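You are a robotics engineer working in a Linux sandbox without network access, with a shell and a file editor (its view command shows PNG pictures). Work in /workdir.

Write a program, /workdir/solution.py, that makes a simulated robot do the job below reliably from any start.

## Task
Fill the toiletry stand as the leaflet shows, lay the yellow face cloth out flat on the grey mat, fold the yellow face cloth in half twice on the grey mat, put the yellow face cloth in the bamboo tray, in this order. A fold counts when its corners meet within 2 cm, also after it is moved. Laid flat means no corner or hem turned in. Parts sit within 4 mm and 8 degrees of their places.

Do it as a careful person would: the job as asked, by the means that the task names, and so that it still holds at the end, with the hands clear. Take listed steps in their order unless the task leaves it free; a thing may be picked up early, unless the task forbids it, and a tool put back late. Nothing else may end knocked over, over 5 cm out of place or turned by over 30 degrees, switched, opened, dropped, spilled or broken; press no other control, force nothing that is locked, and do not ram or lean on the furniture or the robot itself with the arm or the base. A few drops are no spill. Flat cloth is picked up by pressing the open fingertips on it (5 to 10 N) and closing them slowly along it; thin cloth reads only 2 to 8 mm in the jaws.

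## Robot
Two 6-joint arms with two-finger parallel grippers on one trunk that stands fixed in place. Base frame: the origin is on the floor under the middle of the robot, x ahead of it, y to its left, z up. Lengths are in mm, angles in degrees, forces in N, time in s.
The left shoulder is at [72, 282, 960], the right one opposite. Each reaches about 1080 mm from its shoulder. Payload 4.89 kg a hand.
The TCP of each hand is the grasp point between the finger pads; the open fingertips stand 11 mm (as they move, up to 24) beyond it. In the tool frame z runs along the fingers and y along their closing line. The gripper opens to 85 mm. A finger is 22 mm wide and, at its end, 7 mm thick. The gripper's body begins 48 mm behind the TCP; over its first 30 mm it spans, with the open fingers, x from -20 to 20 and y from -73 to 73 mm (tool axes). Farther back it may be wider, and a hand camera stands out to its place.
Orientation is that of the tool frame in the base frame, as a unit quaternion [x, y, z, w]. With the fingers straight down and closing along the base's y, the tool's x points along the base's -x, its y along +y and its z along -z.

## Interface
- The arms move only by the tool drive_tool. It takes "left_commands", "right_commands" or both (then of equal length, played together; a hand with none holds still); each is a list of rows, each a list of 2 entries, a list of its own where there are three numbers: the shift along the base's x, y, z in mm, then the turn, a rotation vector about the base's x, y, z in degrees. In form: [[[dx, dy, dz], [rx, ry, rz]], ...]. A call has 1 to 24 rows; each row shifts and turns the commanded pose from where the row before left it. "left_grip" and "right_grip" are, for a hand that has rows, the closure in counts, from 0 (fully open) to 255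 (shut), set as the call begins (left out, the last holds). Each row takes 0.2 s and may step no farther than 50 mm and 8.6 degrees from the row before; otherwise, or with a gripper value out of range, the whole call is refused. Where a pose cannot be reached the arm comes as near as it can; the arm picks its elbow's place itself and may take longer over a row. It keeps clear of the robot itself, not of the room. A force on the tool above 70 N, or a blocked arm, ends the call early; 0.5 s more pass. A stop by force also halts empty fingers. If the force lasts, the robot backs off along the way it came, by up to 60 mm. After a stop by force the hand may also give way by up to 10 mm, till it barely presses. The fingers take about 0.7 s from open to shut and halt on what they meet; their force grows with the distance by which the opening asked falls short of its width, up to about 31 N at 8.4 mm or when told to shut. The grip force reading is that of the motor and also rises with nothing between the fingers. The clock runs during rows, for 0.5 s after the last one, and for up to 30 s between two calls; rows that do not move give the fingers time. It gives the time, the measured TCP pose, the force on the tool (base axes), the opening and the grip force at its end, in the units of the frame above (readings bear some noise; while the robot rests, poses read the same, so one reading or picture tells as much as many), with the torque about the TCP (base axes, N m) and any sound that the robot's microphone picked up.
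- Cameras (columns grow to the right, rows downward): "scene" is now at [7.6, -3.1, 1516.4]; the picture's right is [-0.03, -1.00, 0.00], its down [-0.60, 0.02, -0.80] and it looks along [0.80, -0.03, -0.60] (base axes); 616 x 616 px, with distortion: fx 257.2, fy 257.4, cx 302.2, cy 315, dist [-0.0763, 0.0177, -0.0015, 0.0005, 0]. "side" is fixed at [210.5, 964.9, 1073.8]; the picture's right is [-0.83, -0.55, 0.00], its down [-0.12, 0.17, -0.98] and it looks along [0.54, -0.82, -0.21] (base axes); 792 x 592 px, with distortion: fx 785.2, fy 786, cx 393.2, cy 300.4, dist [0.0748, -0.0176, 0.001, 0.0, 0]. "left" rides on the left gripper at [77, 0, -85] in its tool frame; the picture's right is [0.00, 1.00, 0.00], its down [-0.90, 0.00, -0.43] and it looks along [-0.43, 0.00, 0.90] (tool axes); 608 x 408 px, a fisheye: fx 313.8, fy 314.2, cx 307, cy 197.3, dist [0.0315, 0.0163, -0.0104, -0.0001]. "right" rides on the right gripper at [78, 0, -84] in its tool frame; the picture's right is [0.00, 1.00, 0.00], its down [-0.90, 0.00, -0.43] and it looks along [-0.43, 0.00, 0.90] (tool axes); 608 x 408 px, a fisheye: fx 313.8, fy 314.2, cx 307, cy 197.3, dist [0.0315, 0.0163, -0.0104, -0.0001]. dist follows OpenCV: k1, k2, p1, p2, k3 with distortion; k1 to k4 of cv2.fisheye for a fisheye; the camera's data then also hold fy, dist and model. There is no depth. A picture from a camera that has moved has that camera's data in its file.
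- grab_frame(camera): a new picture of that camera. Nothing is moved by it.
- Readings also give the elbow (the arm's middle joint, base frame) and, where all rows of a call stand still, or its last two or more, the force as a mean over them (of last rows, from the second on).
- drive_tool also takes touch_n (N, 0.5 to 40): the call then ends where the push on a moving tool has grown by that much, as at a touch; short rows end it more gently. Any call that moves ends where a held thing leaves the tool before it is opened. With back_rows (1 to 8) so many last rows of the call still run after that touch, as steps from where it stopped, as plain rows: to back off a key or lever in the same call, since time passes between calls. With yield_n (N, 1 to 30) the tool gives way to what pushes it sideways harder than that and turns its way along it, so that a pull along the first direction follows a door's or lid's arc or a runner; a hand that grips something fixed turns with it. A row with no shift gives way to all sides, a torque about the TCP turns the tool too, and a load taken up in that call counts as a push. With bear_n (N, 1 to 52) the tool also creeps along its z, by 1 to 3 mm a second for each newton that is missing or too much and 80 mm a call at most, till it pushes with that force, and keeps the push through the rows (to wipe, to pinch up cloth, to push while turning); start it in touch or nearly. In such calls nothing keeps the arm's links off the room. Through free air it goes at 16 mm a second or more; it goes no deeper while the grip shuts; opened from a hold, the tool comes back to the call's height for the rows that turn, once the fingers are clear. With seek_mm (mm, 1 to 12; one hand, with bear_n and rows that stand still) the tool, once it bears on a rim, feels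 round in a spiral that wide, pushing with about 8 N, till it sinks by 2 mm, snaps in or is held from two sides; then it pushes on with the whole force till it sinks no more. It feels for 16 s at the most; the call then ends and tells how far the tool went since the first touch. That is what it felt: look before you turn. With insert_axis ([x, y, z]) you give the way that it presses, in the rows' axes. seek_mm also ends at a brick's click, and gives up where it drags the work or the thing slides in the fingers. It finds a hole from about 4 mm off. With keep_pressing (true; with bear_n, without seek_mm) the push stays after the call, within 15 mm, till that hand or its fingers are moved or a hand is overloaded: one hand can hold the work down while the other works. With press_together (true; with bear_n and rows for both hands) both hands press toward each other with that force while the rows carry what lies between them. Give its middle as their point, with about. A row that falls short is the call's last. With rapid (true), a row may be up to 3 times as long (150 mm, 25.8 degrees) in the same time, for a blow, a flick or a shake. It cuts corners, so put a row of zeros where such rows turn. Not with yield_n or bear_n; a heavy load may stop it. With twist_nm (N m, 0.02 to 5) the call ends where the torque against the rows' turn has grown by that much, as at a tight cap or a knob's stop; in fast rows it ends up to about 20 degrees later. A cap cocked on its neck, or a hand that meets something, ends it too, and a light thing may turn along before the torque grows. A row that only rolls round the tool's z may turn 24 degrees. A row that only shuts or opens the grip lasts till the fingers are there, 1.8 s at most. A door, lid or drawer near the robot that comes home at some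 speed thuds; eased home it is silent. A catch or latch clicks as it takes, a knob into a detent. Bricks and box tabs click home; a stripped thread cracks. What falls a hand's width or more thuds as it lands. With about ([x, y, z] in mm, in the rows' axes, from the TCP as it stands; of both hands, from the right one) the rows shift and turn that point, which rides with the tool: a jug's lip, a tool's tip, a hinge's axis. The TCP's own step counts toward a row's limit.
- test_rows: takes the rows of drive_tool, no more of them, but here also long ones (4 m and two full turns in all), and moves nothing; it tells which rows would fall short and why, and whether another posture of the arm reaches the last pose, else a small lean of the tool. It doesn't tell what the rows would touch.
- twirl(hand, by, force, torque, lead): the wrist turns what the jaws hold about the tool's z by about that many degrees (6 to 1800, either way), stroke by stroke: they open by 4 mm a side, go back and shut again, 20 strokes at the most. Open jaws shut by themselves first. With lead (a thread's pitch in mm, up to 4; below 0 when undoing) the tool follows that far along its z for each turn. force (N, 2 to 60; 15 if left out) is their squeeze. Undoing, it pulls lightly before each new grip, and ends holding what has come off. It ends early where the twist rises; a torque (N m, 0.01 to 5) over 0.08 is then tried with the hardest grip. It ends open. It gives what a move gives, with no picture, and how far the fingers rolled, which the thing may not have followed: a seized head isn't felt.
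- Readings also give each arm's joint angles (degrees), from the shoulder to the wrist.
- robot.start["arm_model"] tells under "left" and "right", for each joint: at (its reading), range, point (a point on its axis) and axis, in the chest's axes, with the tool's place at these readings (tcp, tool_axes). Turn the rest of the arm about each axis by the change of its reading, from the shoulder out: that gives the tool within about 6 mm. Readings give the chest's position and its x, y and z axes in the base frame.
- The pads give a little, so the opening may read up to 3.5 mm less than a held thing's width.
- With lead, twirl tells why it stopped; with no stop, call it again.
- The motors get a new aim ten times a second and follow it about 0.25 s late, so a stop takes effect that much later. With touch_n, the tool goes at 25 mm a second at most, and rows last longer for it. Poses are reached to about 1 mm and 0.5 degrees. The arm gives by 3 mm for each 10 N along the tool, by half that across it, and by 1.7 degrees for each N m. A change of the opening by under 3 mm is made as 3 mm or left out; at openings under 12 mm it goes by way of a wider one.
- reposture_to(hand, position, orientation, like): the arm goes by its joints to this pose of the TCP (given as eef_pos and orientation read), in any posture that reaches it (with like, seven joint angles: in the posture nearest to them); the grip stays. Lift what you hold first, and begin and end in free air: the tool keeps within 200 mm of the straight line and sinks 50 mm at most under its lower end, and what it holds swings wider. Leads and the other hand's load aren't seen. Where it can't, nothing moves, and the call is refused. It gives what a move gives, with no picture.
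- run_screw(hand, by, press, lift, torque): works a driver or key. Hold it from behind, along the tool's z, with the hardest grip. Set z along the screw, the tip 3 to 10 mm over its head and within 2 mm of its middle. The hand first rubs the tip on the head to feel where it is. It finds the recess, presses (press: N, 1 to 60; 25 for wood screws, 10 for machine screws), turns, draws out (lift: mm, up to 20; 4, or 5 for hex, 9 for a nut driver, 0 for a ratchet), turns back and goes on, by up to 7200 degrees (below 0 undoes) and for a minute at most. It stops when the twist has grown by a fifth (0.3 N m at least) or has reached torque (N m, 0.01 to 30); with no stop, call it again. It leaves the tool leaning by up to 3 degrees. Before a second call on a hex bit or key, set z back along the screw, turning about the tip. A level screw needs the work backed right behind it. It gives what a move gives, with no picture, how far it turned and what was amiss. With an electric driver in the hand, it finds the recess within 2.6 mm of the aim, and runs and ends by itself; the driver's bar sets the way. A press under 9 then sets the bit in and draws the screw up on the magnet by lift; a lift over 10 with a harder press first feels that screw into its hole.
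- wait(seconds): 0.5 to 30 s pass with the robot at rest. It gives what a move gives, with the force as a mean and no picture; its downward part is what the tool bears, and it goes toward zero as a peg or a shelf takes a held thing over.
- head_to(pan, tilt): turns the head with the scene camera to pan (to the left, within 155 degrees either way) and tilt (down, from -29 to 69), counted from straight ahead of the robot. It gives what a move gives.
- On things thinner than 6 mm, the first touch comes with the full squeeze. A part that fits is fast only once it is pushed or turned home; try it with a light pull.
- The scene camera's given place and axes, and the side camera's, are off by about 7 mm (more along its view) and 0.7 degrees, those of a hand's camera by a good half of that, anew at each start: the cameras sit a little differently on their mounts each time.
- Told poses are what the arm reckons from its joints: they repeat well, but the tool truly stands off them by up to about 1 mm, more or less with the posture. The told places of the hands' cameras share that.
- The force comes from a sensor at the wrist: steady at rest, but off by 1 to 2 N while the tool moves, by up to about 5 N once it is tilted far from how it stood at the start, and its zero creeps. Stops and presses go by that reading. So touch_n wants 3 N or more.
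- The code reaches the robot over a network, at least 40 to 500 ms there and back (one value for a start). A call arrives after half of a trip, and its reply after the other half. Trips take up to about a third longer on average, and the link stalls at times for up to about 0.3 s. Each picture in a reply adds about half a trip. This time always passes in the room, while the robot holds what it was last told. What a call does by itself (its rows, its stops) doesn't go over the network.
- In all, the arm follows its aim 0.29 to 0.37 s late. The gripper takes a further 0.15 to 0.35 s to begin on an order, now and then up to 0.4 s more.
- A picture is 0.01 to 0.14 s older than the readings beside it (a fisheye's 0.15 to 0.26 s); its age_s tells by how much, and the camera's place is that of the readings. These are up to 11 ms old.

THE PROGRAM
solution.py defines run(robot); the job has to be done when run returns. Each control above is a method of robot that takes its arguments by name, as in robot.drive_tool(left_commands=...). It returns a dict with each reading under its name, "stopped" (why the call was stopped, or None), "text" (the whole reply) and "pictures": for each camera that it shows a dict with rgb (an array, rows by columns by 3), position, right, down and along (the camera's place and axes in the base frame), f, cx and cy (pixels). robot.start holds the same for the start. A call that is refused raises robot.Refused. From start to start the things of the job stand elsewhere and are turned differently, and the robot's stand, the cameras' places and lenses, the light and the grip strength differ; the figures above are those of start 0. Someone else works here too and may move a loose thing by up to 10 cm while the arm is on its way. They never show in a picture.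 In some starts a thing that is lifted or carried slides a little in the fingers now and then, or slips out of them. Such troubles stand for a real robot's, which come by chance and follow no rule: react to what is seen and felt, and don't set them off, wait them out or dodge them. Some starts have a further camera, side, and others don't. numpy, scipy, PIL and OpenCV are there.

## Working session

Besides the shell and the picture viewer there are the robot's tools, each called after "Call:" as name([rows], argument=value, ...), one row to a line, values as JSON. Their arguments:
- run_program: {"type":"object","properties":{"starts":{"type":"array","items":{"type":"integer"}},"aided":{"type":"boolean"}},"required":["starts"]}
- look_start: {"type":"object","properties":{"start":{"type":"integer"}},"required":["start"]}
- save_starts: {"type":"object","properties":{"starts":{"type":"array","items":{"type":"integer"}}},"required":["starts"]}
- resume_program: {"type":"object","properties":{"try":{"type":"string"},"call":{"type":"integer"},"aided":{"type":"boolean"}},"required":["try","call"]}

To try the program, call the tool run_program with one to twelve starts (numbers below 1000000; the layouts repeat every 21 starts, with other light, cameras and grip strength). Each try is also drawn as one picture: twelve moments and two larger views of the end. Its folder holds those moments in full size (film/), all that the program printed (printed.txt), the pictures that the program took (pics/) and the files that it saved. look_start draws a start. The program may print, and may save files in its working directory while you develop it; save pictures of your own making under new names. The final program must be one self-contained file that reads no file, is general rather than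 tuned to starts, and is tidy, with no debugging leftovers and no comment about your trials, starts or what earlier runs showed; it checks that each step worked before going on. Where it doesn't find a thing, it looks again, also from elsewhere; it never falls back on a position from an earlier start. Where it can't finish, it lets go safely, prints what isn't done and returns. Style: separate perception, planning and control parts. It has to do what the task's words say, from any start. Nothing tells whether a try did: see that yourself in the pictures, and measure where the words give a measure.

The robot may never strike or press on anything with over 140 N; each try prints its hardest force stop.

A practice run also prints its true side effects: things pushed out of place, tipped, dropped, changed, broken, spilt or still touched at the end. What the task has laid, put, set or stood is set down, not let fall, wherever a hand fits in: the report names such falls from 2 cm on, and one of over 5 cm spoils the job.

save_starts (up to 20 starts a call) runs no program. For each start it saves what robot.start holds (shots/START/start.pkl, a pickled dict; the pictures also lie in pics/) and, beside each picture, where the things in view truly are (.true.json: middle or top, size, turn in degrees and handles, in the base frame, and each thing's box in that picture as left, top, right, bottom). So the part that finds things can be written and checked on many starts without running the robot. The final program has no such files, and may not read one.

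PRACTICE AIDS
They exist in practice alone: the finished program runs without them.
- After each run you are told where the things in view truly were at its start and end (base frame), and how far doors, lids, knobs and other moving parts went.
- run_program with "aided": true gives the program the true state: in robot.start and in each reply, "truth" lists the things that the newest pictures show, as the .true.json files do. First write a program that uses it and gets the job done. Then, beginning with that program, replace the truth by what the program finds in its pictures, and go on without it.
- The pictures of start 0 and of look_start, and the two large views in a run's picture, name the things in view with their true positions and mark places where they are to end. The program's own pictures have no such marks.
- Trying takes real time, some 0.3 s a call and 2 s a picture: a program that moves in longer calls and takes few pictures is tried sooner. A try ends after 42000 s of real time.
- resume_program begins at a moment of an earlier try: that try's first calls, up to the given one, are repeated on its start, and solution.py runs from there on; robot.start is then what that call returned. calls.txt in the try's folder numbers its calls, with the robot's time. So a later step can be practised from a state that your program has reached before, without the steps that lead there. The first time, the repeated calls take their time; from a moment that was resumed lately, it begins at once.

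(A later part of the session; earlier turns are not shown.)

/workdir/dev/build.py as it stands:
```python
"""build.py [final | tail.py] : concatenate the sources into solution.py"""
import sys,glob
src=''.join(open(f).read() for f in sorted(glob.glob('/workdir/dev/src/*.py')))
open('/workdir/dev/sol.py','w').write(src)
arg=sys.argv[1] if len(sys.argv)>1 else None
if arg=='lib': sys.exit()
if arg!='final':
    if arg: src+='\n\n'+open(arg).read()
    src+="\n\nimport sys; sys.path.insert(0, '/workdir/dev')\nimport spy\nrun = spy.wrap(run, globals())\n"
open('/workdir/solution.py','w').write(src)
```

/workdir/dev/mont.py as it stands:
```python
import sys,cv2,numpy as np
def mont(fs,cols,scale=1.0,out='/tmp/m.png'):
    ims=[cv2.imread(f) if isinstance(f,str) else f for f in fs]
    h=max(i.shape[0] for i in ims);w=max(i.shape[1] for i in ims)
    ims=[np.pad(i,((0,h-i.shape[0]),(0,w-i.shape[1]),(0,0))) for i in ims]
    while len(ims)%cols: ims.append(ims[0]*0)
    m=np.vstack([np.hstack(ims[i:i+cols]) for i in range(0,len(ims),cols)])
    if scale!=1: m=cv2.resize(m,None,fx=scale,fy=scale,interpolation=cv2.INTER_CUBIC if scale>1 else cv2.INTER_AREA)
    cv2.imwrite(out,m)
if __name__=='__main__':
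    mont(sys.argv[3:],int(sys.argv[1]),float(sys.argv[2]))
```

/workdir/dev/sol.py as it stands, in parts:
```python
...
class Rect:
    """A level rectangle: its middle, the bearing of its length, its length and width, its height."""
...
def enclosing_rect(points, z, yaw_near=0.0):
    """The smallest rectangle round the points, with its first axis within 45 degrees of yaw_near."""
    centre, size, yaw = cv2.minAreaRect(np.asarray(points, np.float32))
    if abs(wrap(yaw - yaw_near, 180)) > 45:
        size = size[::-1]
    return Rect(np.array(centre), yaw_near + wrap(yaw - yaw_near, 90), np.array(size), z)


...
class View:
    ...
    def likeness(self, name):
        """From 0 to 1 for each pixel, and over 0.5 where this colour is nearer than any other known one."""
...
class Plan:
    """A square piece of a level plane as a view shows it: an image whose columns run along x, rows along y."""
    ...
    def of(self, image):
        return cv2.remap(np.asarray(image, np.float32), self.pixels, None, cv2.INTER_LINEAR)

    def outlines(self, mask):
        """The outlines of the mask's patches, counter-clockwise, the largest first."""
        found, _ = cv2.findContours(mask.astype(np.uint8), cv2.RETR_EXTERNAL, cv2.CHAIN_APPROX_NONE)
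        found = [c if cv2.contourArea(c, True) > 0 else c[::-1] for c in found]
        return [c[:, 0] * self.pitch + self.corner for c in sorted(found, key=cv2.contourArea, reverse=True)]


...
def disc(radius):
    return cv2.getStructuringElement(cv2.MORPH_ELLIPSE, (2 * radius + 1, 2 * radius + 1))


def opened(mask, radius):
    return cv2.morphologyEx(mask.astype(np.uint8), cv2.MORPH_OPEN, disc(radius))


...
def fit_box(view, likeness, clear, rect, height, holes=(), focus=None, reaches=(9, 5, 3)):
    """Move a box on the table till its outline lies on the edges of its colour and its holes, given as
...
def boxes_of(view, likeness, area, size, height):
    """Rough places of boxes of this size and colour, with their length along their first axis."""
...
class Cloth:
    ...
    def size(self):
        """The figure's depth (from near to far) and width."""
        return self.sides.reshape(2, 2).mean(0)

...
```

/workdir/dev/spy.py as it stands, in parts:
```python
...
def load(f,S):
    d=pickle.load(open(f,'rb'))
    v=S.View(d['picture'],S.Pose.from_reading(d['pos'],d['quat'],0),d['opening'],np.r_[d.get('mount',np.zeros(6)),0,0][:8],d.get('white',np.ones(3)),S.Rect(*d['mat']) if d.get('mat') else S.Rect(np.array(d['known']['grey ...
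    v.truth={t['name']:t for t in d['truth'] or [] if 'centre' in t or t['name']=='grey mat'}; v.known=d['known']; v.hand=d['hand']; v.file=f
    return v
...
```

```bash
cd /workdir/dev; cut -c1-220 ../runs/072_start89/log.txt | tail -60
```

```text
      C [[541, -97, 760], [538, -99, 742], [541, -106, 737], [556, -95, 715]] 0.27 782
VARIANT {'run': '071_start89'}
[1] look right run
   > find_cloth Cloth([142.5 146.1] b3.8 w6.2 whole=True [[732, -72], [618, 19], [528, -98], [639, -182]])
R start     xy 19 3d 47 [[556, -95, 715], [541, -106, 737], [538, -99, 742], [541, -97, 760]]
   > plan_edge_grip Pose([547.5 -90.9 760.5] y-83 l[60.  8.])
[2] grip_at_edge t=622 R[478.  -99.9 750.3] y-83 l[59  7] F[-1 -2  0] w85.1 g0
[3] grip_at_edge t=627 R[557.1 -90.  750.6] y-83 l[59  7] F[-1 -1 -1] w85.1 g0 touch_n=6
[4] grip_at_edge t=629 R[557.1 -90.  750.6] y-83 l[59  7] F[-1 -1 -2] w58.5 g0
      C [[541, -96, 760], [537, -99, 743], [540, -107, 738], [561, -94, 719]] 0.27 782
[5] grip_at_edge t=630 R[547.3 -91.5 760.4] y-83 l[59  8] F[ 0 -2  0] w58.5 g0
      C [[541, -96, 761], [537, -99, 745], [540, -107, 740], [551, -95, 728]] 0.27 782
[6] grip_at_edge t=634 R[547.8 -91.5 761.3] y-83 l[60  8] F[ 1 -1  4] w9.6 g40
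      C [[543, -93, 768], [542, -98, 766], [545, -105, 762], [567, -93, 746]] 0.27 778
R grip      xy 25 3d 33 [[567, -93, 746], [545, -105, 762], [542, -98, 766], [543, -93, 768]]
   > plan_carry ({right:(Pose([550.4 -90.5 793.5] y-83 l[60.  8.]), Pose([572.3 -87.7 844.5] y-83 l[60.  8.]), Pose([622.8 -81.3 912.5] y-83 l[60.  8.]), Pose([640.7 -79.  979.5] y-83 l[60.  8.]))}, {right:(Pose([ 747.6 
[7] lead t=638 R[640.1 -79.  978.6] y-83 l[59  7] F[ 0  0 -2] w9.2 g39
      C [[635, -81, 985], [634, -86, 983], [637, -93, 979], [659, -81, 963]] 0.16 985
[8] lead t=644 R[ 748.2 -368.7  928.4] y-40 l[39 46] F[ 0 -2  2] w9.2 g39
      C [[745, -374, 935], [749, -379, 933], [755, -381, 929], [764, -358, 913]] 0.15 935
[9] lead t=648 R[ 674.8 -456.7  788.8] y-40 l[26 31] F[ 0 -1  2] w9.2 g38
      C [[673, -459, 796], [677, -465, 795], [682, -469, 791], [686, -450, 768]] 0.26 796
[10] take_to_tray t=650 R[ 674.9 -456.7  788.4] y-40 l[26 31] F[ 0 -1  2] w35.9 g0
      C [[672, -461, 799], [672, -471, 791], [679, -476, 784], [681, -457, 759]] 0.26 799
[11] take_to_tray t=653 R[ 653.9 -481.6  906. ] y-40 l[26 31] F[-1  0  1] w35.9 g0
      C [[665, -471, 778], [666, -480, 760], [674, -485, 755], [665, -473, 749]] 0.27 782
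[12] locate_tray t=657 L[ 584.7  380.1 1042.6] y0 l[0 0] F[ 0 -1  0] w85.1 g0 R[ 724.9 -379.6 1103. ] y-0 l[0 0] F[0 0 0] w85.1 g0
[13] look right locate_tray
   > find_tray None
[14] locate_tray t=660 L[ 584.7  380.1 1042.6] y0 l[0 0] F[ 0 -1  0] w85.1 g0 R[ 665.5 -350.2 1042.7] y0 l[0 0] F[1 1 1] w85.1 g0
[15] look right locate_tray
   > find_tray None
[16] locate_tray t=663 L[ 584.7  379.8 1043.5] y0 l[0 0] F[-1 -1  0] w85.1 g0 R[ 744.6 -469.9 1103.1] y0 l[0 0] F[-1  0  1] w85.1 g0
[17] look right locate_tray
   > find_tray None
[18] locate_tray t=666 L[ 585.5  379.4 1043. ] y0 l[0 0] F[ 0 -1  0] w85.1 g0 R[ 785.2 -289.9 1103.1] y0 l[0 0] F[0 0 1] w85.1 g0
[19] look right locate_tray
   > find_tray None
[20] locate_tray t=670 L[ 585.6  380.6 1042.7] y0 l[0 0] F[ 0 -1  0] w85.1 g0 R[ 665.4 -500.  1043. ] y-0 l[0 0] F[0 0 0] w85.1 g0
[21] look right locate_tray
   > find_tray None
Traceback (most recent call last):
  File "/workdir/dev/spy.py", line 73, in wrapped
    try: run(s)
         ~~~^^^
  File "solution.py", line 2055, in run
    print('R done',j.take_to_tray(cloth)); report('end')
                   ~~~~~~~~~~~~~~^^^^^^^
  File "solution.py", line 2009, in take_to_tray
    self.locate_tray()
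    ~~~~~~~~~~~~~~~~^^
  File "solution.py", line 1806, in locate_tray
    raise Trouble("the tray is not to be seen")
<run_path>.Trouble: the tray is not to be seen
END
```

```bash
cd /workdir/dev; sed -n '/^def find_tray/,/^def /p' src/2*.py; sed -n '/^def fit_rect/,/^def /p' src/2*.py; ls ../runs/072_start89 ../runs/071_start89 | head -80; grep -n 'find_tray' ../runs/071_start89/log.txt; cat pv.py
```

```text
def find_tray(view, area):
    """The tray's rim, or None."""
    wood = np.maximum(view.likeness("bamboo"), view.likeness("walnut")) * (view.yellowness < CLOTH_YELLOWNESS)
    for rect in boxes_of(view, wood, area, TRAY_SIZE, TRAY_HEIGHT):
        tray, fit = fit_box(view, wood, view.clear, rect, TRAY_HEIGHT)
        if fit > 0.4:
            return tray
    return None


# ------------------------------------------------------------------------------------------------------
# The cloth
# ------------------------------------------------------------------------------------------------------

@dataclass(frozen=True)
class Tip:
    """A pointed place of the cloth's outline: the point, where its two edges would meet, and their directions."""
    index: int
    pos: np.ndarray
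    apex: np.ndarray
    edges: np.ndarray

    @property
    def angle(self):
        return (bearing(self.edges[0]) - bearing(self.edges[1])) % 360

    @property
    def inward(self):
        return unit(self.edges.sum(0))

    @property
    def flaw(self):
        """How unlike a true corner of the cloth it is: under 1 for most of those, over 2 for most folds."""
        return abs(self.angle - 90) / 25 + norm(self.apex - self.pos) / 6


class Cloth:
    """The cloth's outline from above, counter-clockwise with a point every millimetre, and which of
    its points are true edges rather than the border of the picture or of the hand."""

    def __init__(self, outline, seen, z):
        self.outline, self.seen, self.z = outline, seen, z
        self.centre = outline.mean(0)

    @property
    def is_whole(self):
        return bool(self.seen.mean() > 0.98)

    def depth_at(self, point):
        """How far a point lies inside the outline."""
        return cv2.pointPolygonTest(self.outline.astype(np.float32), tuple(map(float, point)), True)

    def stretch(self, first, last):
        """The outline from one index on to another."""
        return self.outline[np.arange(first, first + (last - first) % len(self.outline) + 1) % len(self.outline)]

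    def bends(self, legs, bluntest):
        """The indices where the outline turns outward most sharply, measured over legs of a length."""
        before, after = (np.roll(self.outline, shift, 0) - self.outline for shift in (legs, -legs))
        angles = np.degrees(np.arctan2(cross(after, before), (before * after).sum(1))) % 360
        peaks = (angles < bluntest) & (angles == minimum_filter1d(angles, round(1.4 * legs), mode="wrap"))
        return np.flatnonzero(peaks & minimum_filter1d(self.seen, 2 * legs - 3, mode="wrap"))

    @cached_property
    def tips(self):
        tips = []
        for i in self.bends(22, 150):
            lines = [line_through(self.stretch(i - 39, i - 8)), line_through(self.stretch(i + 8, i + 39))]
            edges = np.array([direction * np.sign(direction @ (middle - self.outline[i])) for middle, direction in lines])
            if 20 < (bearing(edges[0]) - bearing(edges[1])) % 360 < 150:
                apex, near = crossing(*lines), self.stretch(i - 15, i + 15)
                tips.append(Tip(int(i), near[norm(near - apex, axis=1).argmin()], apex, edges))
        return tips

    def bow(self, tip, other):
        """How far the outline strays from the straight line between two tips, on its straighter way round."""
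        return min(float(np.abs(cross(self.stretch(a.index, b.index) - a.pos, unit(b.pos - a.pos))).max())
                   for a, b in ((tip, other), (other, tip)))

    @cached_property
    def corners(self):
        """The four-sided figure that fits the outline: far left, near left, near right, far right."""
        rect = enclosing_rect(self.outline, 0.0)
        corners = []
        for signs in ((1, 1), (-1, 1), (-1, -1), (1, -1)):
            local = rect.to_local(self.outline) / rect.size * signs
            halves = [(local[:, axis] > 0) & (np.abs(local[:, 1 - axis] - 0.22) < 0.17) for axis in (0, 1)]
            if min(half.sum() for half in halves) < 10:
                return rect.corners
            corners.append(crossing(*(line_through(self.outline[half]) for half in halves)))
        return np.array(corners)

    def corners_from(self, direction):
        """The figure's corners, counter-clockwise from the one that lies farthest in a direction."""
        return np.roll(self.corners, -np.argmax(self.corners @ direction), 0)

    @property
    def sides(self):
        """The lengths of the figure's sides: left, near, right, far."""
        return norm(self.corners - np.roll(self.corners, -1, 0), axis=1)

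    @property
    def size(self):
        """The figure's depth (from near to far) and width."""
        return self.sides.reshape(2, 2).mean(0)

    @property
    def bluntness(self):
        """How far the outline stays from the figure's corners, at the worst."""
        return float(norm(self.corners[:, None] - self.outline, axis=2).min(1).max())

    @property
    def waviness(self):
        """How far the outline strays from the figure's sides, at the worst."""
        return float(np.abs(beyond_hull(self.corners, self.outline)).max())


def find_cloth(view, z):
../runs/071_start89:
calls.txt
film
film.png
log.txt
pics
printed.txt
solution.py
v003__locate_mat.pkl
v005__look_round_mat.pkl
v007__look_round_mat.pkl
v009__look_round_mat.pkl
v011__look_round_mat.pkl
v013__look_round_mat.pkl
v015__look_round_mat.pkl
v019__look_round_mat.pkl
v021__look_round_mat.pkl
v023__look_round_mat.pkl
v025__look_round_mat.pkl
v027__look_round_mat.pkl
v029__look_round_mat.pkl
v033_search.pkl
v035_search.pkl
v037_inspect.pkl
v039_take.pkl
v043_move_and_watch.pkl
v045_move_and_watch.pkl
v047_move_and_watch.pkl
v049_move_and_watch.pkl
v057_is_seated.pkl
v059_inspect.pkl
v061_take.pkl
v065_move_and_watch.pkl
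v067_move_and_watch.pkl
v069_move_and_watch.pkl
v071_move_and_watch.pkl
v078_is_seated.pkl
v080_inspect.pkl
v082_take.pkl
v086_move_and_watch.pkl
v088_move_and_watch.pkl
v090_move_and_watch.pkl
v092_move_and_watch.pkl
v099_is_seated.pkl
v101_inspect.pkl
v103_take.pkl
v107_move_and_watch.pkl
v109_move_and_watch.pkl
v111_move_and_watch.pkl
v113_move_and_watch.pkl
v120_is_seated.pkl
v122_inspect.pkl
v124_take.pkl
v128_move_and_watch.pkl
v130_move_and_watch.pkl
v132_move_and_watch.pkl
v134_move_and_watch.pkl
v141_is_seated.pkl
v143_inspect.pkl
v145_take.pkl
v149_move_and_watch.pkl
v151_move_and_watch.pkl
v153_move_and_watch.pkl
v155_move_and_watch.pkl
v162_is_seated.pkl
v165_locate_tray.pkl
v167_locate_cloth.pkl
v169_locate_cloth.pkl
v171_pinch.pkl
v182_unfurl.pkl
v184_pinch.pkl
v197_locate_cloth.pkl
v199_pinch.pkl
v211_locate_cloth.pkl
v213_pinch.pkl
v223_locate_cloth.pkl
v225_gap_at.pkl
v227_gap_at.pkl
v230_pinch.pkl
v243_locate_cloth.pkl
272:   > find_tray Rect([ 724.3 -409.6], 4.85, [195. 195.], 765.36)
444:   > find_tray Rect([ 724.3 -409.4], 4.92, [195. 195.], 765.36)
467:   > find_tray Rect([ 723.9 -409.8], 4.91, [195. 195.], 765.36)
"""pv.py cols scale first pattern... : raw pictures"""
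import sys,cv2,glob,pickle
from mont import mont
ims=[]
for pat in sys.argv[4:]:
  for f in sorted(glob.glob('/workdir/runs/'+pat))[int(sys.argv[3]):]:
    d=pickle.load(open(f,'rb')); im=cv2.cvtColor(d['picture']['rgb'],cv2.COLOR_RGB2BGR).copy(); cv2.putText(im,f[14:-4].replace('start',''),(5,20),0,.7,(0,0,255),2); ims.append(im)
mont(ims,int(sys.argv[1]),float(sys.argv[2]))
```

```bash
cd /workdir/dev; cat src/20_view.py src/22_parts.py
```

```text
# ======================================================================================================
# Perception
# ======================================================================================================

MOUNT_SPREAD = np.array([10, 10, 10, 1, 1, 1, 0.5, 0.5])


class View:
    """A picture of a hand's fisheye camera, and what it takes to relate its pixels to the room.

    mount corrects the camera's told place and axes: three shifts and three turns in its own axes, then the
    arm's tilt about the base's x and y. white is the table's colour as this camera sees it, and mat is the
    grey mat once that is found."""

    def __init__(self, picture, hand_pose, opening, mount, white, mat):
        self.picture, self.hand_pose, self.opening = picture, hand_pose, opening
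        self.white, self.mat = white, mat
        self.rgb = cv2.GaussianBlur(picture["rgb"].astype(np.float32), (0, 0), 0.7)
        self.focal = np.array([picture["f"], picture["fy"]])
        self.centre = np.array([picture["cx"], picture["cy"]])
        self._likenesses = {}
        self.remount(mount)

    def remount(self, mount):
        told = Rotation.from_matrix(np.transpose([self.picture[axis] for axis in ("right", "down", "along")]))
        self.origin = self.picture["position"] + told.apply(mount[:3])
        turn, tilt = Rotation.from_rotvec([mount[3:6], [*mount[6:], 0]], degrees=True)
        self.axes = (tilt * told * turn).as_matrix()

    def _distortion(self, angle):
        return np.polyval([*self.picture["dist"][3::-1], 1], angle * angle)

    def project(self, points):
        local = (np.asarray(points, float) - self.origin) @ self.axes
        angle = np.minimum(np.arctan2(norm(local[..., :2], axis=-1), local[..., 2]), 1.4)
        return self.centre + self.focal * unit(local[..., :2]) * (angle * self._distortion(angle))[..., None]

    def rays(self, pixels):
        offset = (np.asarray(pixels, float) - self.centre) / self.focal
        angle = radius = norm(offset, axis=-1)
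        for _ in range(6):
            angle = radius / self._distortion(angle)
        return at_height(unit(offset) * np.sin(angle)[..., None], np.cos(angle)) @ self.axes.T

    def to_plane(self, pixels, z):
        rays = self.rays(pixels)
        return self.origin[:2] + rays[..., :2] * ((z - self.origin[2]) / np.minimum(rays[..., 2], -0.05))[..., None]

    def sample(self, image, points):
        return pick(image, self.project(points))

    def scale_at(self, point):
        """Pixels to the millimetre at a point."""
        return self.focal[0] / norm(point - self.origin)

    def shadow_of(self, solids, margin):
        """The pixels that convex solids, each given by its corners, cover."""
        mask = np.zeros(self.rgb.shape[:2], np.uint8)
        for points in solids:
            cv2.fillConvexPoly(mask, cv2.convexHull(np.round(self.project(points)).astype(np.int32)), 1)
        return cv2.dilate(mask, disc(margin)) > 0

    @cached_property
    def clear(self):
        """1 where the picture shows the room, 0 where the hand is in the way."""
        half, tip = self.opening / 2, tip_length(self.opening)
        boxes = [((-12, 12), (half, half + 8), (tip - 40, tip)),
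                 ((-13, 13), (half + 3, half + 15), (tip - 58, tip - 24)),
                 ((-18, 18), (min(half, 20) + 10, half * 0.4 + 56), (-80, tip - 53)),
                 ((-20, 20), (0, 40), (-90, -56))]
        solids = [self.hand_pose.to_base(np.array(list(product(*box))) * [1, side, 1])
                  for box in boxes for side in (1, -1)]
        clear = ~self.shadow_of(solids, 5)
        clear[:2] = clear[-2:] = clear[:, :2] = clear[:, -2:] = False
        return clear.astype(np.float32)

    @cached_property
    def lightness(self):
        return self.rgb.mean(-1)

    @cached_property
    def colour(self):
        """Each pixel's colour, in the terms of COLOURS."""
        tone = np.log((self.rgb + 6) / self.white)
        shade = np.log(self.lightness / np.percentile(self.lightness, 85) + 0.01)
        colour = np.dstack([tone[..., 0] - tone[..., 1], tone[..., 2] - tone[..., 1], shade])
        return (colour * COLOUR_WEIGHTS).astype(np.float32)

    def likeness(self, name):
        """From 0 to 1 for each pixel, and over 0.5 where this colour is nearer than any other known one."""
        if name not in self._likenesses:
            likeness = np.ones_like(self.lightness)
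            for other, rival in COLOURS.items():
                if other != name:
                    apart = np.subtract(COLOURS[name], rival) * COLOUR_WEIGHTS
                    toward = (apart / (apart @ apart)).astype(np.float32)
                    nearness = self.colour @ toward - np.float32(rival * COLOUR_WEIGHTS @ toward)
                    if (name, other) == ("white", "mat"):  # off the mat, that grey is white in the shade
                        nearness[~self.shadow_of([at_height(self.mat.rim(8, 1.0)[0], self.mat.z)], 2)] = 1
                    likeness = np.minimum(likeness, nearness)
            self._likenesses[name] = np.maximum(likeness, 0)
        return self._likenesses[name]

    @cached_property
    def yellowness(self):
        red, green, blue = np.moveaxis(self.rgb, -1, 0)
        return (np.minimum(red, green) - blue) / (np.maximum(red, green) + 10)

    def clear_of(self, bodies):
        return self.clear * ~self.shadow_of([solid for body in bodies for solid in body.solids], 3)

    def level_edges(self, image, clear, points, normals, z, reach):
        """edges_between, across edges that lie in a level plane."""
        starts, ends = (self.project(at_height(points + way * reach * normals, z)) for way in (-1, 1))
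        return edges_between(image, clear, starts, ends)


class Plan:
    """A square piece of a level plane as a view shows it: an image whose columns run along x, rows along y."""

    def __init__(self, view, centre, half, z, pitch=1.0):
        self.view, self.pitch, self.corner = view, pitch, np.asarray(centre, float)[:2] - half
        run = np.arange(0, 2 * half, pitch)
        self.points = np.dstack(np.meshgrid(run, run)) + self.corner
        self.pixels = view.project(at_height(self.points, z)).astype(np.float32)

    def of(self, image):
        return cv2.remap(np.asarray(image, np.float32), self.pixels, None, cv2.INTER_LINEAR)

    def outlines(self, mask):
        """The outlines of the mask's patches, counter-clockwise, the largest first."""
        found, _ = cv2.findContours(mask.astype(np.uint8), cv2.RETR_EXTERNAL, cv2.CHAIN_APPROX_NONE)
        found = [c if cv2.contourArea(c, True) > 0 else c[::-1] for c in found]
        return [c[:, 0] * self.pitch + self.corner for c in sorted(found, key=cv2.contourArea, reverse=True)]


def pick(image, pixels):
    return map_coordinates(image, [pixels[..., 1], pixels[..., 0]], order=1, cval=0.0, output=np.float32)


def edges_between(image, clear, starts, ends):
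    """The pixel on each line from start to end where the image falls most steeply (an RGB image: where its
    colour changes most), and the size of that step: NaN where the place is hidden."""
    run = np.linspace(0, 1, 33)
    probes = starts[:, None] + run[:, None] * (ends - starts)[:, None]
    layers = np.array([pick(layer, probes) for layer in np.moveaxis(np.atleast_3d(image), -1, 0)])
    slopes = np.gradient(gaussian_filter1d(layers, 1.0, axis=2), axis=2)
    if len(layers) == 1:
        step = np.maximum(-slopes[0], 0)
    else:
        red, green, blue = slopes / (layers.mean(2, keepdims=True) + 6)
        step = norm(np.dstack([red - green, blue - green, (red + green + blue) / 3]) * COLOUR_WEIGHTS, axis=2)
    step *= np.abs(np.arange(len(run)) - step.argmax(1)[:, None]) <= 8
    weight = np.maximum(step - 0.5 * step.max(1, keepdims=True), 0) + 1e-9
    share = weight @ run / weight.sum(1)
    size = np.where(pick(clear, probes).min(1) > 0.5, step.sum(1) * (np.abs(share - 0.5) < 0.43), np.nan)
    return starts + share[:, None] * (ends - starts), size


def hull_of(points):
    """The corners of the convex hull, and the outward normal of the side that begins at each."""
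    corners = points[cv2.convexHull(points.astype(np.float32), returnPoints=False)[:, 0]]
    return corners, -left_of(unit(np.roll(corners, -1, 0) - corners))


def along_hull(points, count):
    """Evenly spaced points on the convex hull, and the outward normals there."""
    corners, normals = hull_of(points)
    sides = np.roll(corners, -1, 0) - corners
    ends = np.cumsum(norm(sides, axis=1))
    run = (np.arange(count) + 0.5) / count * ends[-1]
    side = np.searchsorted(ends, run)
    return corners[side] + sides[side] - unit(sides[side]) * (ends[side] - run)[:, None], normals[side]


def beyond_hull(points, probes):
    """How far the probes lie outside the points' convex hull; negative inside."""
    corners, normals = hull_of(points)
    return (probes @ normals.T - (corners * normals).sum(1)).max(1)


def disc(radius):
    return cv2.getStructuringElement(cv2.MORPH_ELLIPSE, (2 * radius + 1, 2 * radius + 1))


def opened(mask, radius):
    return cv2.morphologyEx(mask.astype(np.uint8), cv2.MORPH_OPEN, disc(radius))


def area_of(outline):
    return cv2.contourArea(np.asarray(outline, np.float32))


# ------------------------------------------------------------------------------------------------------
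# The mat, which also serves to calibrate the cameras
# ------------------------------------------------------------------------------------------------------

def find_mat(view):
    """The mat as the most rectangular dark grey patch of about its size, or None."""
    z = USUAL_TABLE_HEIGHT + MAT_THICKNESS
    plan = Plan(view, view.to_plane(view.centre, z), 600, z, pitch=3.0)
    lightness, usable = plan.of(view.lightness), (plan.of(view.clear) > 0.5) & (plan.of(view.yellowness) < 0.12)
    bright = np.percentile(view.lightness, 90)
    best, best_fill = None, 0.9
    for level in np.arange(0.4, 0.85, 0.05):
        for outline in plan.outlines(opened(usable & (lightness < level * bright), 2))[:5]:
            rect = enclosing_rect(outline, z)
            if 290 < rect.size.min() and rect.size.max() < 430 and area_of(outline) / rect.size.prod() > best_fill:
                best, best_fill = rect, area_of(outline) / rect.size.prod()
    return best


def calibrate(views, mat):
    """Fit the mat and the cameras' mounts to the mat's edges, seen from many sides.
    views holds a list of views for each hand. Gives the mat and the mounts."""
    def unpack(values):
        return Rect(values[:2], values[2], values[3:5], values[5]), dict(zip(HANDS, np.split(values[6:], 2)))

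    def misfit(values, seen):
        rect, mounts = unpack(values)
        errors = [mount / MOUNT_SPREAD for mount in mounts.values()]
        for hand, view, pixels in seen:
            view.remount(mounts[hand])
            errors.append(rect.outside_by(view.to_plane(pixels, rect.z)) * 300 / (view.origin[2] - rect.z))
        return np.concatenate(errors)

    values = np.concatenate([mat.centre, [mat.yaw], mat.size, [mat.z], np.zeros(2 * len(MOUNT_SPREAD))])
    for reach in (18, 8, 4, 4):
        mat, mounts = unpack(values)
        seen = []
        for hand in HANDS:
            for view in views[hand]:
                view.remount(mounts[hand])
                pixels, fall = view.level_edges(-view.lightness, view.clear, *mat.rim(30), mat.z, reach)
                seen.append((hand, view, pixels[fall > 20]))
        values = least_squares(misfit, values, args=(seen,), loss="cauchy", f_scale=reach / 8, x_scale="jac").x
    return unpack(values)


def table_colour(views, mat):
    """The table's colour just beside the mat."""
    points, normals = mat.rim(30)
    points = at_height(points + 12 * normals, mat.z - MAT_THICKNESS)
    colours = np.concatenate([
        np.stack([view.sample(view.rgb[..., i], points) for i in range(3)], -1)[view.sample(view.clear, points) > 0.5]
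        for view in views]) + 6
    return np.median(colours / colours[:, 1:2], axis=0)


@dataclass(frozen=True)
class Edge:
    """The table's near edge: a point on it, and the direction from there into the table."""
    point: np.ndarray
    inward: np.ndarray

    def overhang(self, points):
        return (self.point - np.asarray(points, float)[..., :2]) @ self.inward


def find_table_edge(views, mat):
    """The line in front of the mat along which the table's colour ends."""
    z, points = mat.z - MAT_THICKNESS, []
    run = np.arange(6.0, 150.0)
    probes = mat.to_base(np.dstack(np.meshgrid(-mat.size[0] / 2 - run, np.linspace(-0.5, 0.5, 25) * mat.size[1])))
    for view in views:
        colours = np.stack([view.sample(layer, at_height(probes, z)) for layer in np.moveaxis(view.colour, -1, 0)], -1)
        change = norm(gaussian_filter1d(colours, 1.0, axis=1) - colours[:, :4].mean(1, keepdims=True), axis=2)
        ends = np.arange(len(probes)), (change > 0.06).argmax(1)
        visible = np.minimum.accumulate(view.sample(view.clear, at_height(probes, z)), axis=1) > 0.5
        points.extend(probes[ends][visible[ends] & (ends[1] > 0)])
    if len(points) < len(probes):
        raise Trouble("the table's edge is not to be seen")
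    local = mat.to_local(points)
    line = least_squares(lambda line: np.polyval(line, local[:, 1]) - local[:, 0], [0, np.median(local[:, 0])],
                         loss="cauchy", f_scale=1.5).x
    return Edge(mat.to_base([line[1], 0]), unit([1, -line[0]]) @ mat.axes)


# ------------------------------------------------------------------------------------------------------
# The parts, the stand and the tray
# ------------------------------------------------------------------------------------------------------

UPRIGHT = 8.0   # the most that an upright part seems to lean
WEAKEST_EDGE, GOOD_FIT = 0.05, 0.6
FAIR_MATCH, GOOD_MATCH, SURE_MATCH = 0.3, 0.5, 0.75


def silhouette_edges(view, clear, body, reach):
    """For each solid of the body: the edges near its silhouette, as edges_between gives them."""
    silhouettes, edges = [view.project(solid) for solid in body.solids], []
    reach = reach * view.scale_at(body.middle)
    image = view.likeness(SOAP.colour) if body.part is SOAP else view.rgb  # a dark gap rings the soap in its dish
    for i, silhouette in enumerate(silhouettes):
        rim, normals = along_hull(silhouette, 32 if i else 64)
        for in_front in silhouettes[i + 1:]:
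            visible = beyond_hull(in_front, rim) > reach / 2
            rim, normals = rim[visible], normals[visible]
        edges.append(edges_between(image, clear, rim - normals * reach, rim + normals * reach))
    return edges


def match(view, clear, body):
    """From 0 to 1: how well the picture agrees with the body, in its outline and in its colour."""
    scale, shares = view.scale_at(body.middle), []
    for solid, (pixels, steps) in zip(body.solids, silhouette_edges(view, clear, body, max(2.2, 4 / scale))):
        agreeing = (np.abs(beyond_hull(view.project(solid), pixels)) < 1.2 + 0.5 * scale) & (steps > WEAKEST_EDGE)
        shares.append(agreeing.sum() / max(np.isfinite(steps).sum(), 0.4 * len(steps), 1))
    coloured = (view.likeness(body.part.colour) > 0.5) & (clear > 0.5)
    inside = view.shadow_of(body.solids[:1], 0) & ~view.shadow_of(body.solids[1:], 0) & (clear > 0.5)
    around = view.shadow_of(body.solids, int(8 * scale) + 2) & ~view.shadow_of(body.solids, int(1.5 * scale) + 1)
    filled = (coloured & inside).sum() / max(inside.sum(), 1)
    spilt = (coloured & around).sum() / max(around.sum(), 1)
    return float(np.mean(shares) * min(1.0, filled / 0.25) * (1 - spilt))


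def fit_body(view, clear, body, shifts, turns=(), reaches=(6, 4, 2.5)):
    """Move a body till its silhouette lies on the picture's edges.
    shifts are vectors and turns are rotation vectors, each as long as that motion is likely to be."""
    shifts, turns = np.reshape(shifts, (-1, 3)), np.reshape(turns, (-1, 3))
    scale, solids = view.scale_at(body.middle), [solid - body.middle for solid in body.solids]

    def motion(values):
        turn = Rotation.from_rotvec(values[len(shifts):] @ turns, degrees=True)
        return body.middle + values[:len(shifts)] @ shifts, turn

    def moved(values):
        place, turn = motion(values)
        return replace(body, foot=place + turn.apply(body.foot - body.middle), axis=turn.apply(body.axis))

    def misfit(values, seen):
        place, turn = motion(values)
        return np.concatenate([beyond_hull(view.project(place + turn.apply(solid)), pixels) / scale
                               for solid, pixels in zip(solids, seen)] + [0.4 * values])

    values = np.zeros(len(shifts) + len(turns))
    for reach in reaches:
        seen = [pixels[step > WEAKEST_EDGE] for pixels, step in silhouette_edges(view, clear, moved(values), reach)]
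        values = least_squares(misfit, values, args=(seen,), loss="cauchy", f_scale=reach / 5, ftol=1e-3).x
    return moved(values)


def spots_of(view, part, area):
    """Pixels in the middle of patches that have the part's colour and about its size."""
    z = area.z + part.profile[-1][0] * 0.75
    plan = Plan(view, area.centre, area.size.max() / 2, z, pitch=3.0)
    patch = plan.of(view.likeness(part.colour) * view.clear > 0.5)
    score = cv2.GaussianBlur(patch, (0, 0), part.radius / 6) - cv2.GaussianBlur(patch, (0, 0), part.radius / 1.5)
    peaks = (score > 0.15) & (score == cv2.dilate(score, disc(6))) & (area.outside_by(plan.points) < 0)
    return plan.pixels[peaks][np.argsort(-score[peaks])][:6]


def guesses_at(view, part, spot, z):
    """The part on a level surface behind a pixel: upright, then on its side along the patch of its colour."""
    body_height = part.profile[-1][0]
    for share in (0.75, 0.55, 0.95):
        yield standing(part, view.to_plane(spot, z + body_height * share), z)
    plan = Plan(view, view.to_plane(spot, z + part.radius), body_height, z + part.radius)
    patch = plan.points[plan.of(view.likeness(part.colour) * view.clear) > 0.5]
    if part.height > 2 * part.radius and len(patch) > 10:
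        middle, direction = line_through(patch)
        for axis in at_height([direction, -direction], 0):
            yield Body(part, at_height(middle, z + part.radius) - axis * body_height / 2, axis)


def guesses_on(view, part, spot, stand):
    """The part in a hole of the stand or on top of it, if the pixel shows a place there."""
    for hole in STAND_PARTS if part is not SOAP else [SOAP]:
        body = seated(part, stand).moved(at_height((hole.hole - part.hole) * stand.axes[0], 0))
        if norm(view.project(body.middle) - spot) < 30 * view.scale_at(body.middle):
            yield body
    yield from (body for body in guesses_at(view, part, spot, stand.z) if stand.outside_by(body.middle) < 5)


def fit_resting(view, clear, body):
    """fit_body, by the motions that leave the body resting on a level surface."""
    return fit_body(view, clear, body, 10 * np.eye(3)[:2], 20 * UP if body.tilt > 45 else ())


def find_part(view, part, area, stand=None):
    """The part within an area, or None, and how well it matches. It may lie or lean, but more likely stands."""
    def rated(body):
        return body, match(view, view.clear, body) - 0.1 * (body.tilt > UPRIGHT)

    found = [(None, 0.0)]
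    for spot in spots_of(view, part, area):
        guesses = chain(guesses_at(view, part, spot, area.z), guesses_on(view, part, spot, stand) if stand else ())
        found += [rated(fit_resting(view, view.clear, guess)) for guess in guesses]
        if max(quality for _, quality in found) > SURE_MATCH:
            break
    body, quality = max(found, key=lambda option: option[1])
    if body and quality < SURE_MATCH:
        leaning, better = rated(fit_body(view, view.clear, body, 10 * np.eye(3), 20 * np.eye(3), reaches=(9, 6, 4, 2.5)))
        if better > quality + 0.1 and leaning.axis @ body.axis < np.cos(np.radians(UPRIGHT)):
            body, quality = leaning, better
    return (body if quality > GOOD_MATCH else None), quality


def find_again(view, body, others=()):
    """The body once more, near where it is thought to rest, or None."""
    clear, away = view.clear_of(others), at_height(unit(body.foot[:2] - view.origin[:2]), 0)
    fits = [fit_resting(view, clear, body.moved(shift * away)) for shift in (0, -5, 5)]
    found = max(fits, key=lambda fit: match(view, clear, fit))
    return found if match(view, clear, found) > GOOD_MATCH else None


def find_in_hand(view, body):
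    """The held body, at another place only if it clearly is not where it was thought to be; or None."""
    slides = sorted(np.arange(-6, body.part.height - body.part.tip_height, 6), key=abs)
    fits = [fit_body(view, view.clear, body.moved(-slide * UP), np.diag([0.5, 0.5, 8]), reaches=(4, 2.5))
            for slide in slides]
    matches = [match(view, view.clear, fit) - 0.05 * (norm(fit.foot - body.foot) > 4) for fit in fits]
    found = fits[int(np.argmax(matches))]
    if max(matches) < GOOD_MATCH:
        return None
    return found if norm(found.foot - body.foot) > 4 else body


def find_seated(view, part, stand, others=()):
    """The part if it sits in its place in the stand, else None."""
    clear, place = view.clear_of(others), seated(part, stand)
    found = fit_body(view, clear, place, 3 * np.eye(3)[:2], reaches=(3.5, 2.5))
    least_match, farthest = (FAIR_MATCH, 4.0) if part is SOAP else (GOOD_MATCH, 2.5)
    return found if match(view, clear, found) > least_match and norm(found.foot - place.foot) < farthest else None


def box_points(rect, height):
    """Points on the top and bottom rims of a box whose top is the rectangle."""
    rim = rect.rim(2, share=1.0)[0]
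    return np.concatenate([at_height(rim, rect.z), at_height(rim, rect.z - height)])


def fit_box(view, likeness, clear, rect, height, holes=(), focus=None, reaches=(9, 5, 3)):
    """Move a box on the table till its outline lies on the edges of its colour and its holes, given as
    (place along it, radius), lie on dark discs. What is near the focus counts most.
    Gives the box and the share of the visible edges that agree with it."""
    darkness, arc = -np.log(view.lightness + 6), np.arange(-110, 111, 7.5)
    near_rims = [heading(arc + bearing(view.origin[:2] - rect.to_base([place, 0]))) for place, _ in holes]

    def outline(box):
        return view.to_plane(view.project(box_points(box, height)), box.z)

    def misfit(values, rim, discs):
        box = replace(rect, centre=values[:2], yaw=values[2])
        errors = [beyond_hull(outline(box), rim) - values[3]]
        errors += [norm(box.to_local(disc) - [place, 0], axis=1) - radius - values[4]
                   for disc, (place, radius) in zip(discs, holes)]
        return np.concatenate(errors)

    def weighted(values, rim, discs):
        points = np.concatenate([rim, *discs])
        weight = 1 if focus is None else 0.3 + np.exp(-(norm(points - focus, axis=1) / 60) ** 2)
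        drift = values - [*rect.centre, rect.yaw, 0, 0]
        return np.concatenate([misfit(values, rim, discs) * weight, drift * [0.02, 0.02, 0.05, 1, 1]])

    values, box = np.array([*rect.centre, rect.yaw, 0, 0]), rect
    for reach in reaches:
        edges = [view.level_edges(likeness, clear, *along_hull(outline(box), 120), box.z, reach)]
        edges += [view.level_edges(darkness, clear, box.to_base([place, 0]) + radius * ring, ring, box.z, reach)
                  for (place, radius), ring in zip(holes, near_rims)]
        rim, *discs = [view.to_plane(pixels[fall > 0.15], box.z) for pixels, fall in edges]
        values = least_squares(weighted, values, args=(rim, discs), loss="cauchy", f_scale=reach / 6).x
        box = replace(rect, centre=values[:2], yaw=values[2])
    visible = sum(np.isfinite(fall).sum() for _, fall in edges)
    return box, float((np.abs(misfit(values, rim, discs)) < 1.5).sum() / max(visible, 50))


def fit_stand(view, stand, filled, bodies, focus=None):
    """The stand near where it is thought to be, and how well it fits. filled are the parts that are in it."""
    holes = [(part.hole, part.profile[0][1] + 1.2) for part in STAND_PARTS if part not in filled]
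    clear = view.clear_of(list(bodies) + [seated(part, stand) for part in filled])
    return fit_box(view, view.likeness("walnut"), clear, stand, STAND_HEIGHT, holes, focus)


def boxes_of(view, likeness, area, size, height):
    """Rough places of boxes of this size and colour, with their length along their first axis."""
    plan = Plan(view, area.centre, area.size.max() / 2, area.z + height, pitch=2.0)
    patches = cv2.morphologyEx(opened(plan.of(likeness * view.clear) > 0.5, 1), cv2.MORPH_CLOSE, disc(3))
    for outline in plan.outlines(patches)[:4]:
        rect = enclosing_rect(outline, area.z + height)
        if rect.size[1] > 1.3 * rect.size[0]:
            rect = enclosing_rect(outline, rect.z, 90)
        if np.all(np.abs(rect.size - size - 8) < 28):
            yield replace(rect, size=size)


def find_stand(view, area, filled):
    """The stand, with its first axis toward the mug's hole, or None."""
    best, best_fit = None, 0.55
    wood = np.max([view.likeness(name) for name in ["walnut"] + [part.colour for part in filled if part.cap]], axis=0)
    for rect in boxes_of(view, wood, area, STAND_SIZE, STAND_HEIGHT):
        for turn in (0, 180):
            stand, _ = fit_stand(view, replace(rect, yaw=rect.yaw + turn), filled, ())
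            stand, fit = fit_stand(view, stand, filled, ())
            fit += 0.05 * sum(find_seated(view, part, stand) is not None for part in filled)
            if fit > best_fit:
                best, best_fit = stand, fit
    return best


def find_tray(view, area):
    """The tray's rim, or None."""
    wood = np.maximum(view.likeness("bamboo"), view.likeness("walnut")) * (view.yellowness < CLOTH_YELLOWNESS)
    for rect in boxes_of(view, wood, area, TRAY_SIZE, TRAY_HEIGHT):
        tray, fit = fit_box(view, wood, view.clear, rect, TRAY_HEIGHT)
        if fit > 0.4:
            return tray
    return None
```

```bash
cd /workdir/dev; python3 build.py lib; cat > t_tray.py <<'E'
import sys,glob,numpy as np,spy,sol as S,cv2
from dataclasses import replace
for pat in sys.argv[1:]:
  for f in sorted(glob.glob('/workdir/runs/'+pat)):
    v=spy.load(f,S); area=S.Rect(v.mat.centre+[0,-350],0.,np.array([700.,700.]),v.mat.z-3)
    wood=np.maximum(v.likeness("bamboo"),v.likeness("walnut"))*(v.yellowness<S.CLOTH_YELLOWNESS)
    plan=S.Plan(v,area.centre,350,area.z+26,pitch=2.0)
    patches=cv2.morphologyEx(S.opened(plan.of(wood*v.clear)>0.5,1),cv2.MORPH_CLOSE,S.disc(3))
    sizes=[S.enclosing_rect(o,0).size.round().tolist() for o in plan.outlines(patches)[:3]]
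    fits=[round(S.fit_box(v,wood,v.clear,r,26)[1],2) for r in S.boxes_of(v,wood,area,S.TRAY_SIZE,26)]
    print(f[14:],v.white.round(2),sizes,fits)
    if 'v013' in f or 'v263' in f: cv2.imwrite('/tmp/w_%s.png'%f[14:17],np.hstack([cv2.cvtColor(v.picture['rgb'],cv2.COLOR_RGB2BGR),cv2.cvtColor((np.clip(wood,0,1)*255).astype(np.uint8),cv2.COLOR_GRAY2BGR)]))
E
python3 t_tray.py '072_start89/v*tray.pkl' '071_start89/v*tray.pkl'; python3 -c "
import cv2,numpy as np; cv2.imwrite('/tmp/m.png',np.vstack([cv2.imread('/tmp/w_072.png'),cv2.imread('/tmp/w_071.png')]))"
```

```text
072_start89/v013_locate_tray.pkl [1. 1. 1.] [[603.0, 701.0], [82.0, 90.0]] []
072_start89/v015_locate_tray.pkl [1. 1. 1.] [[658.0, 705.0], [82.0, 38.0], [103.0, 21.0]] []
072_start89/v017_locate_tray.pkl [1. 1. 1.] [[568.0, 698.0], [52.0, 46.0]] []
072_start89/v019_locate_tray.pkl [1. 1. 1.] [[570.0, 698.0], [48.0, 58.0]] []
072_start89/v021_locate_tray.pkl [1. 1. 1.] [[636.0, 698.0], [142.0, 128.0], [6.0, 6.0]] []
071_start89/v165_locate_tray.pkl [1.1 1.  0.8] [[199.0, 198.0], [224.0, 129.0], [100.0, 6.0]] [0.79]
071_start89/v251_locate_tray.pkl [1.1 1.  0.8] [[198.0, 198.0], [4.0, 27.0], [18.0, 3.0]] [0.8]
071_start89/v263_locate_tray.pkl [1.1 1.  0.8] [[198.0, 198.0]] [0.82]
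071_start89/v265_take_to_tray.pkl [1.1 1.  0.8] [[195.0, 196.0], [8.0, 36.0], [5.0, 18.0]] [0.86]
```

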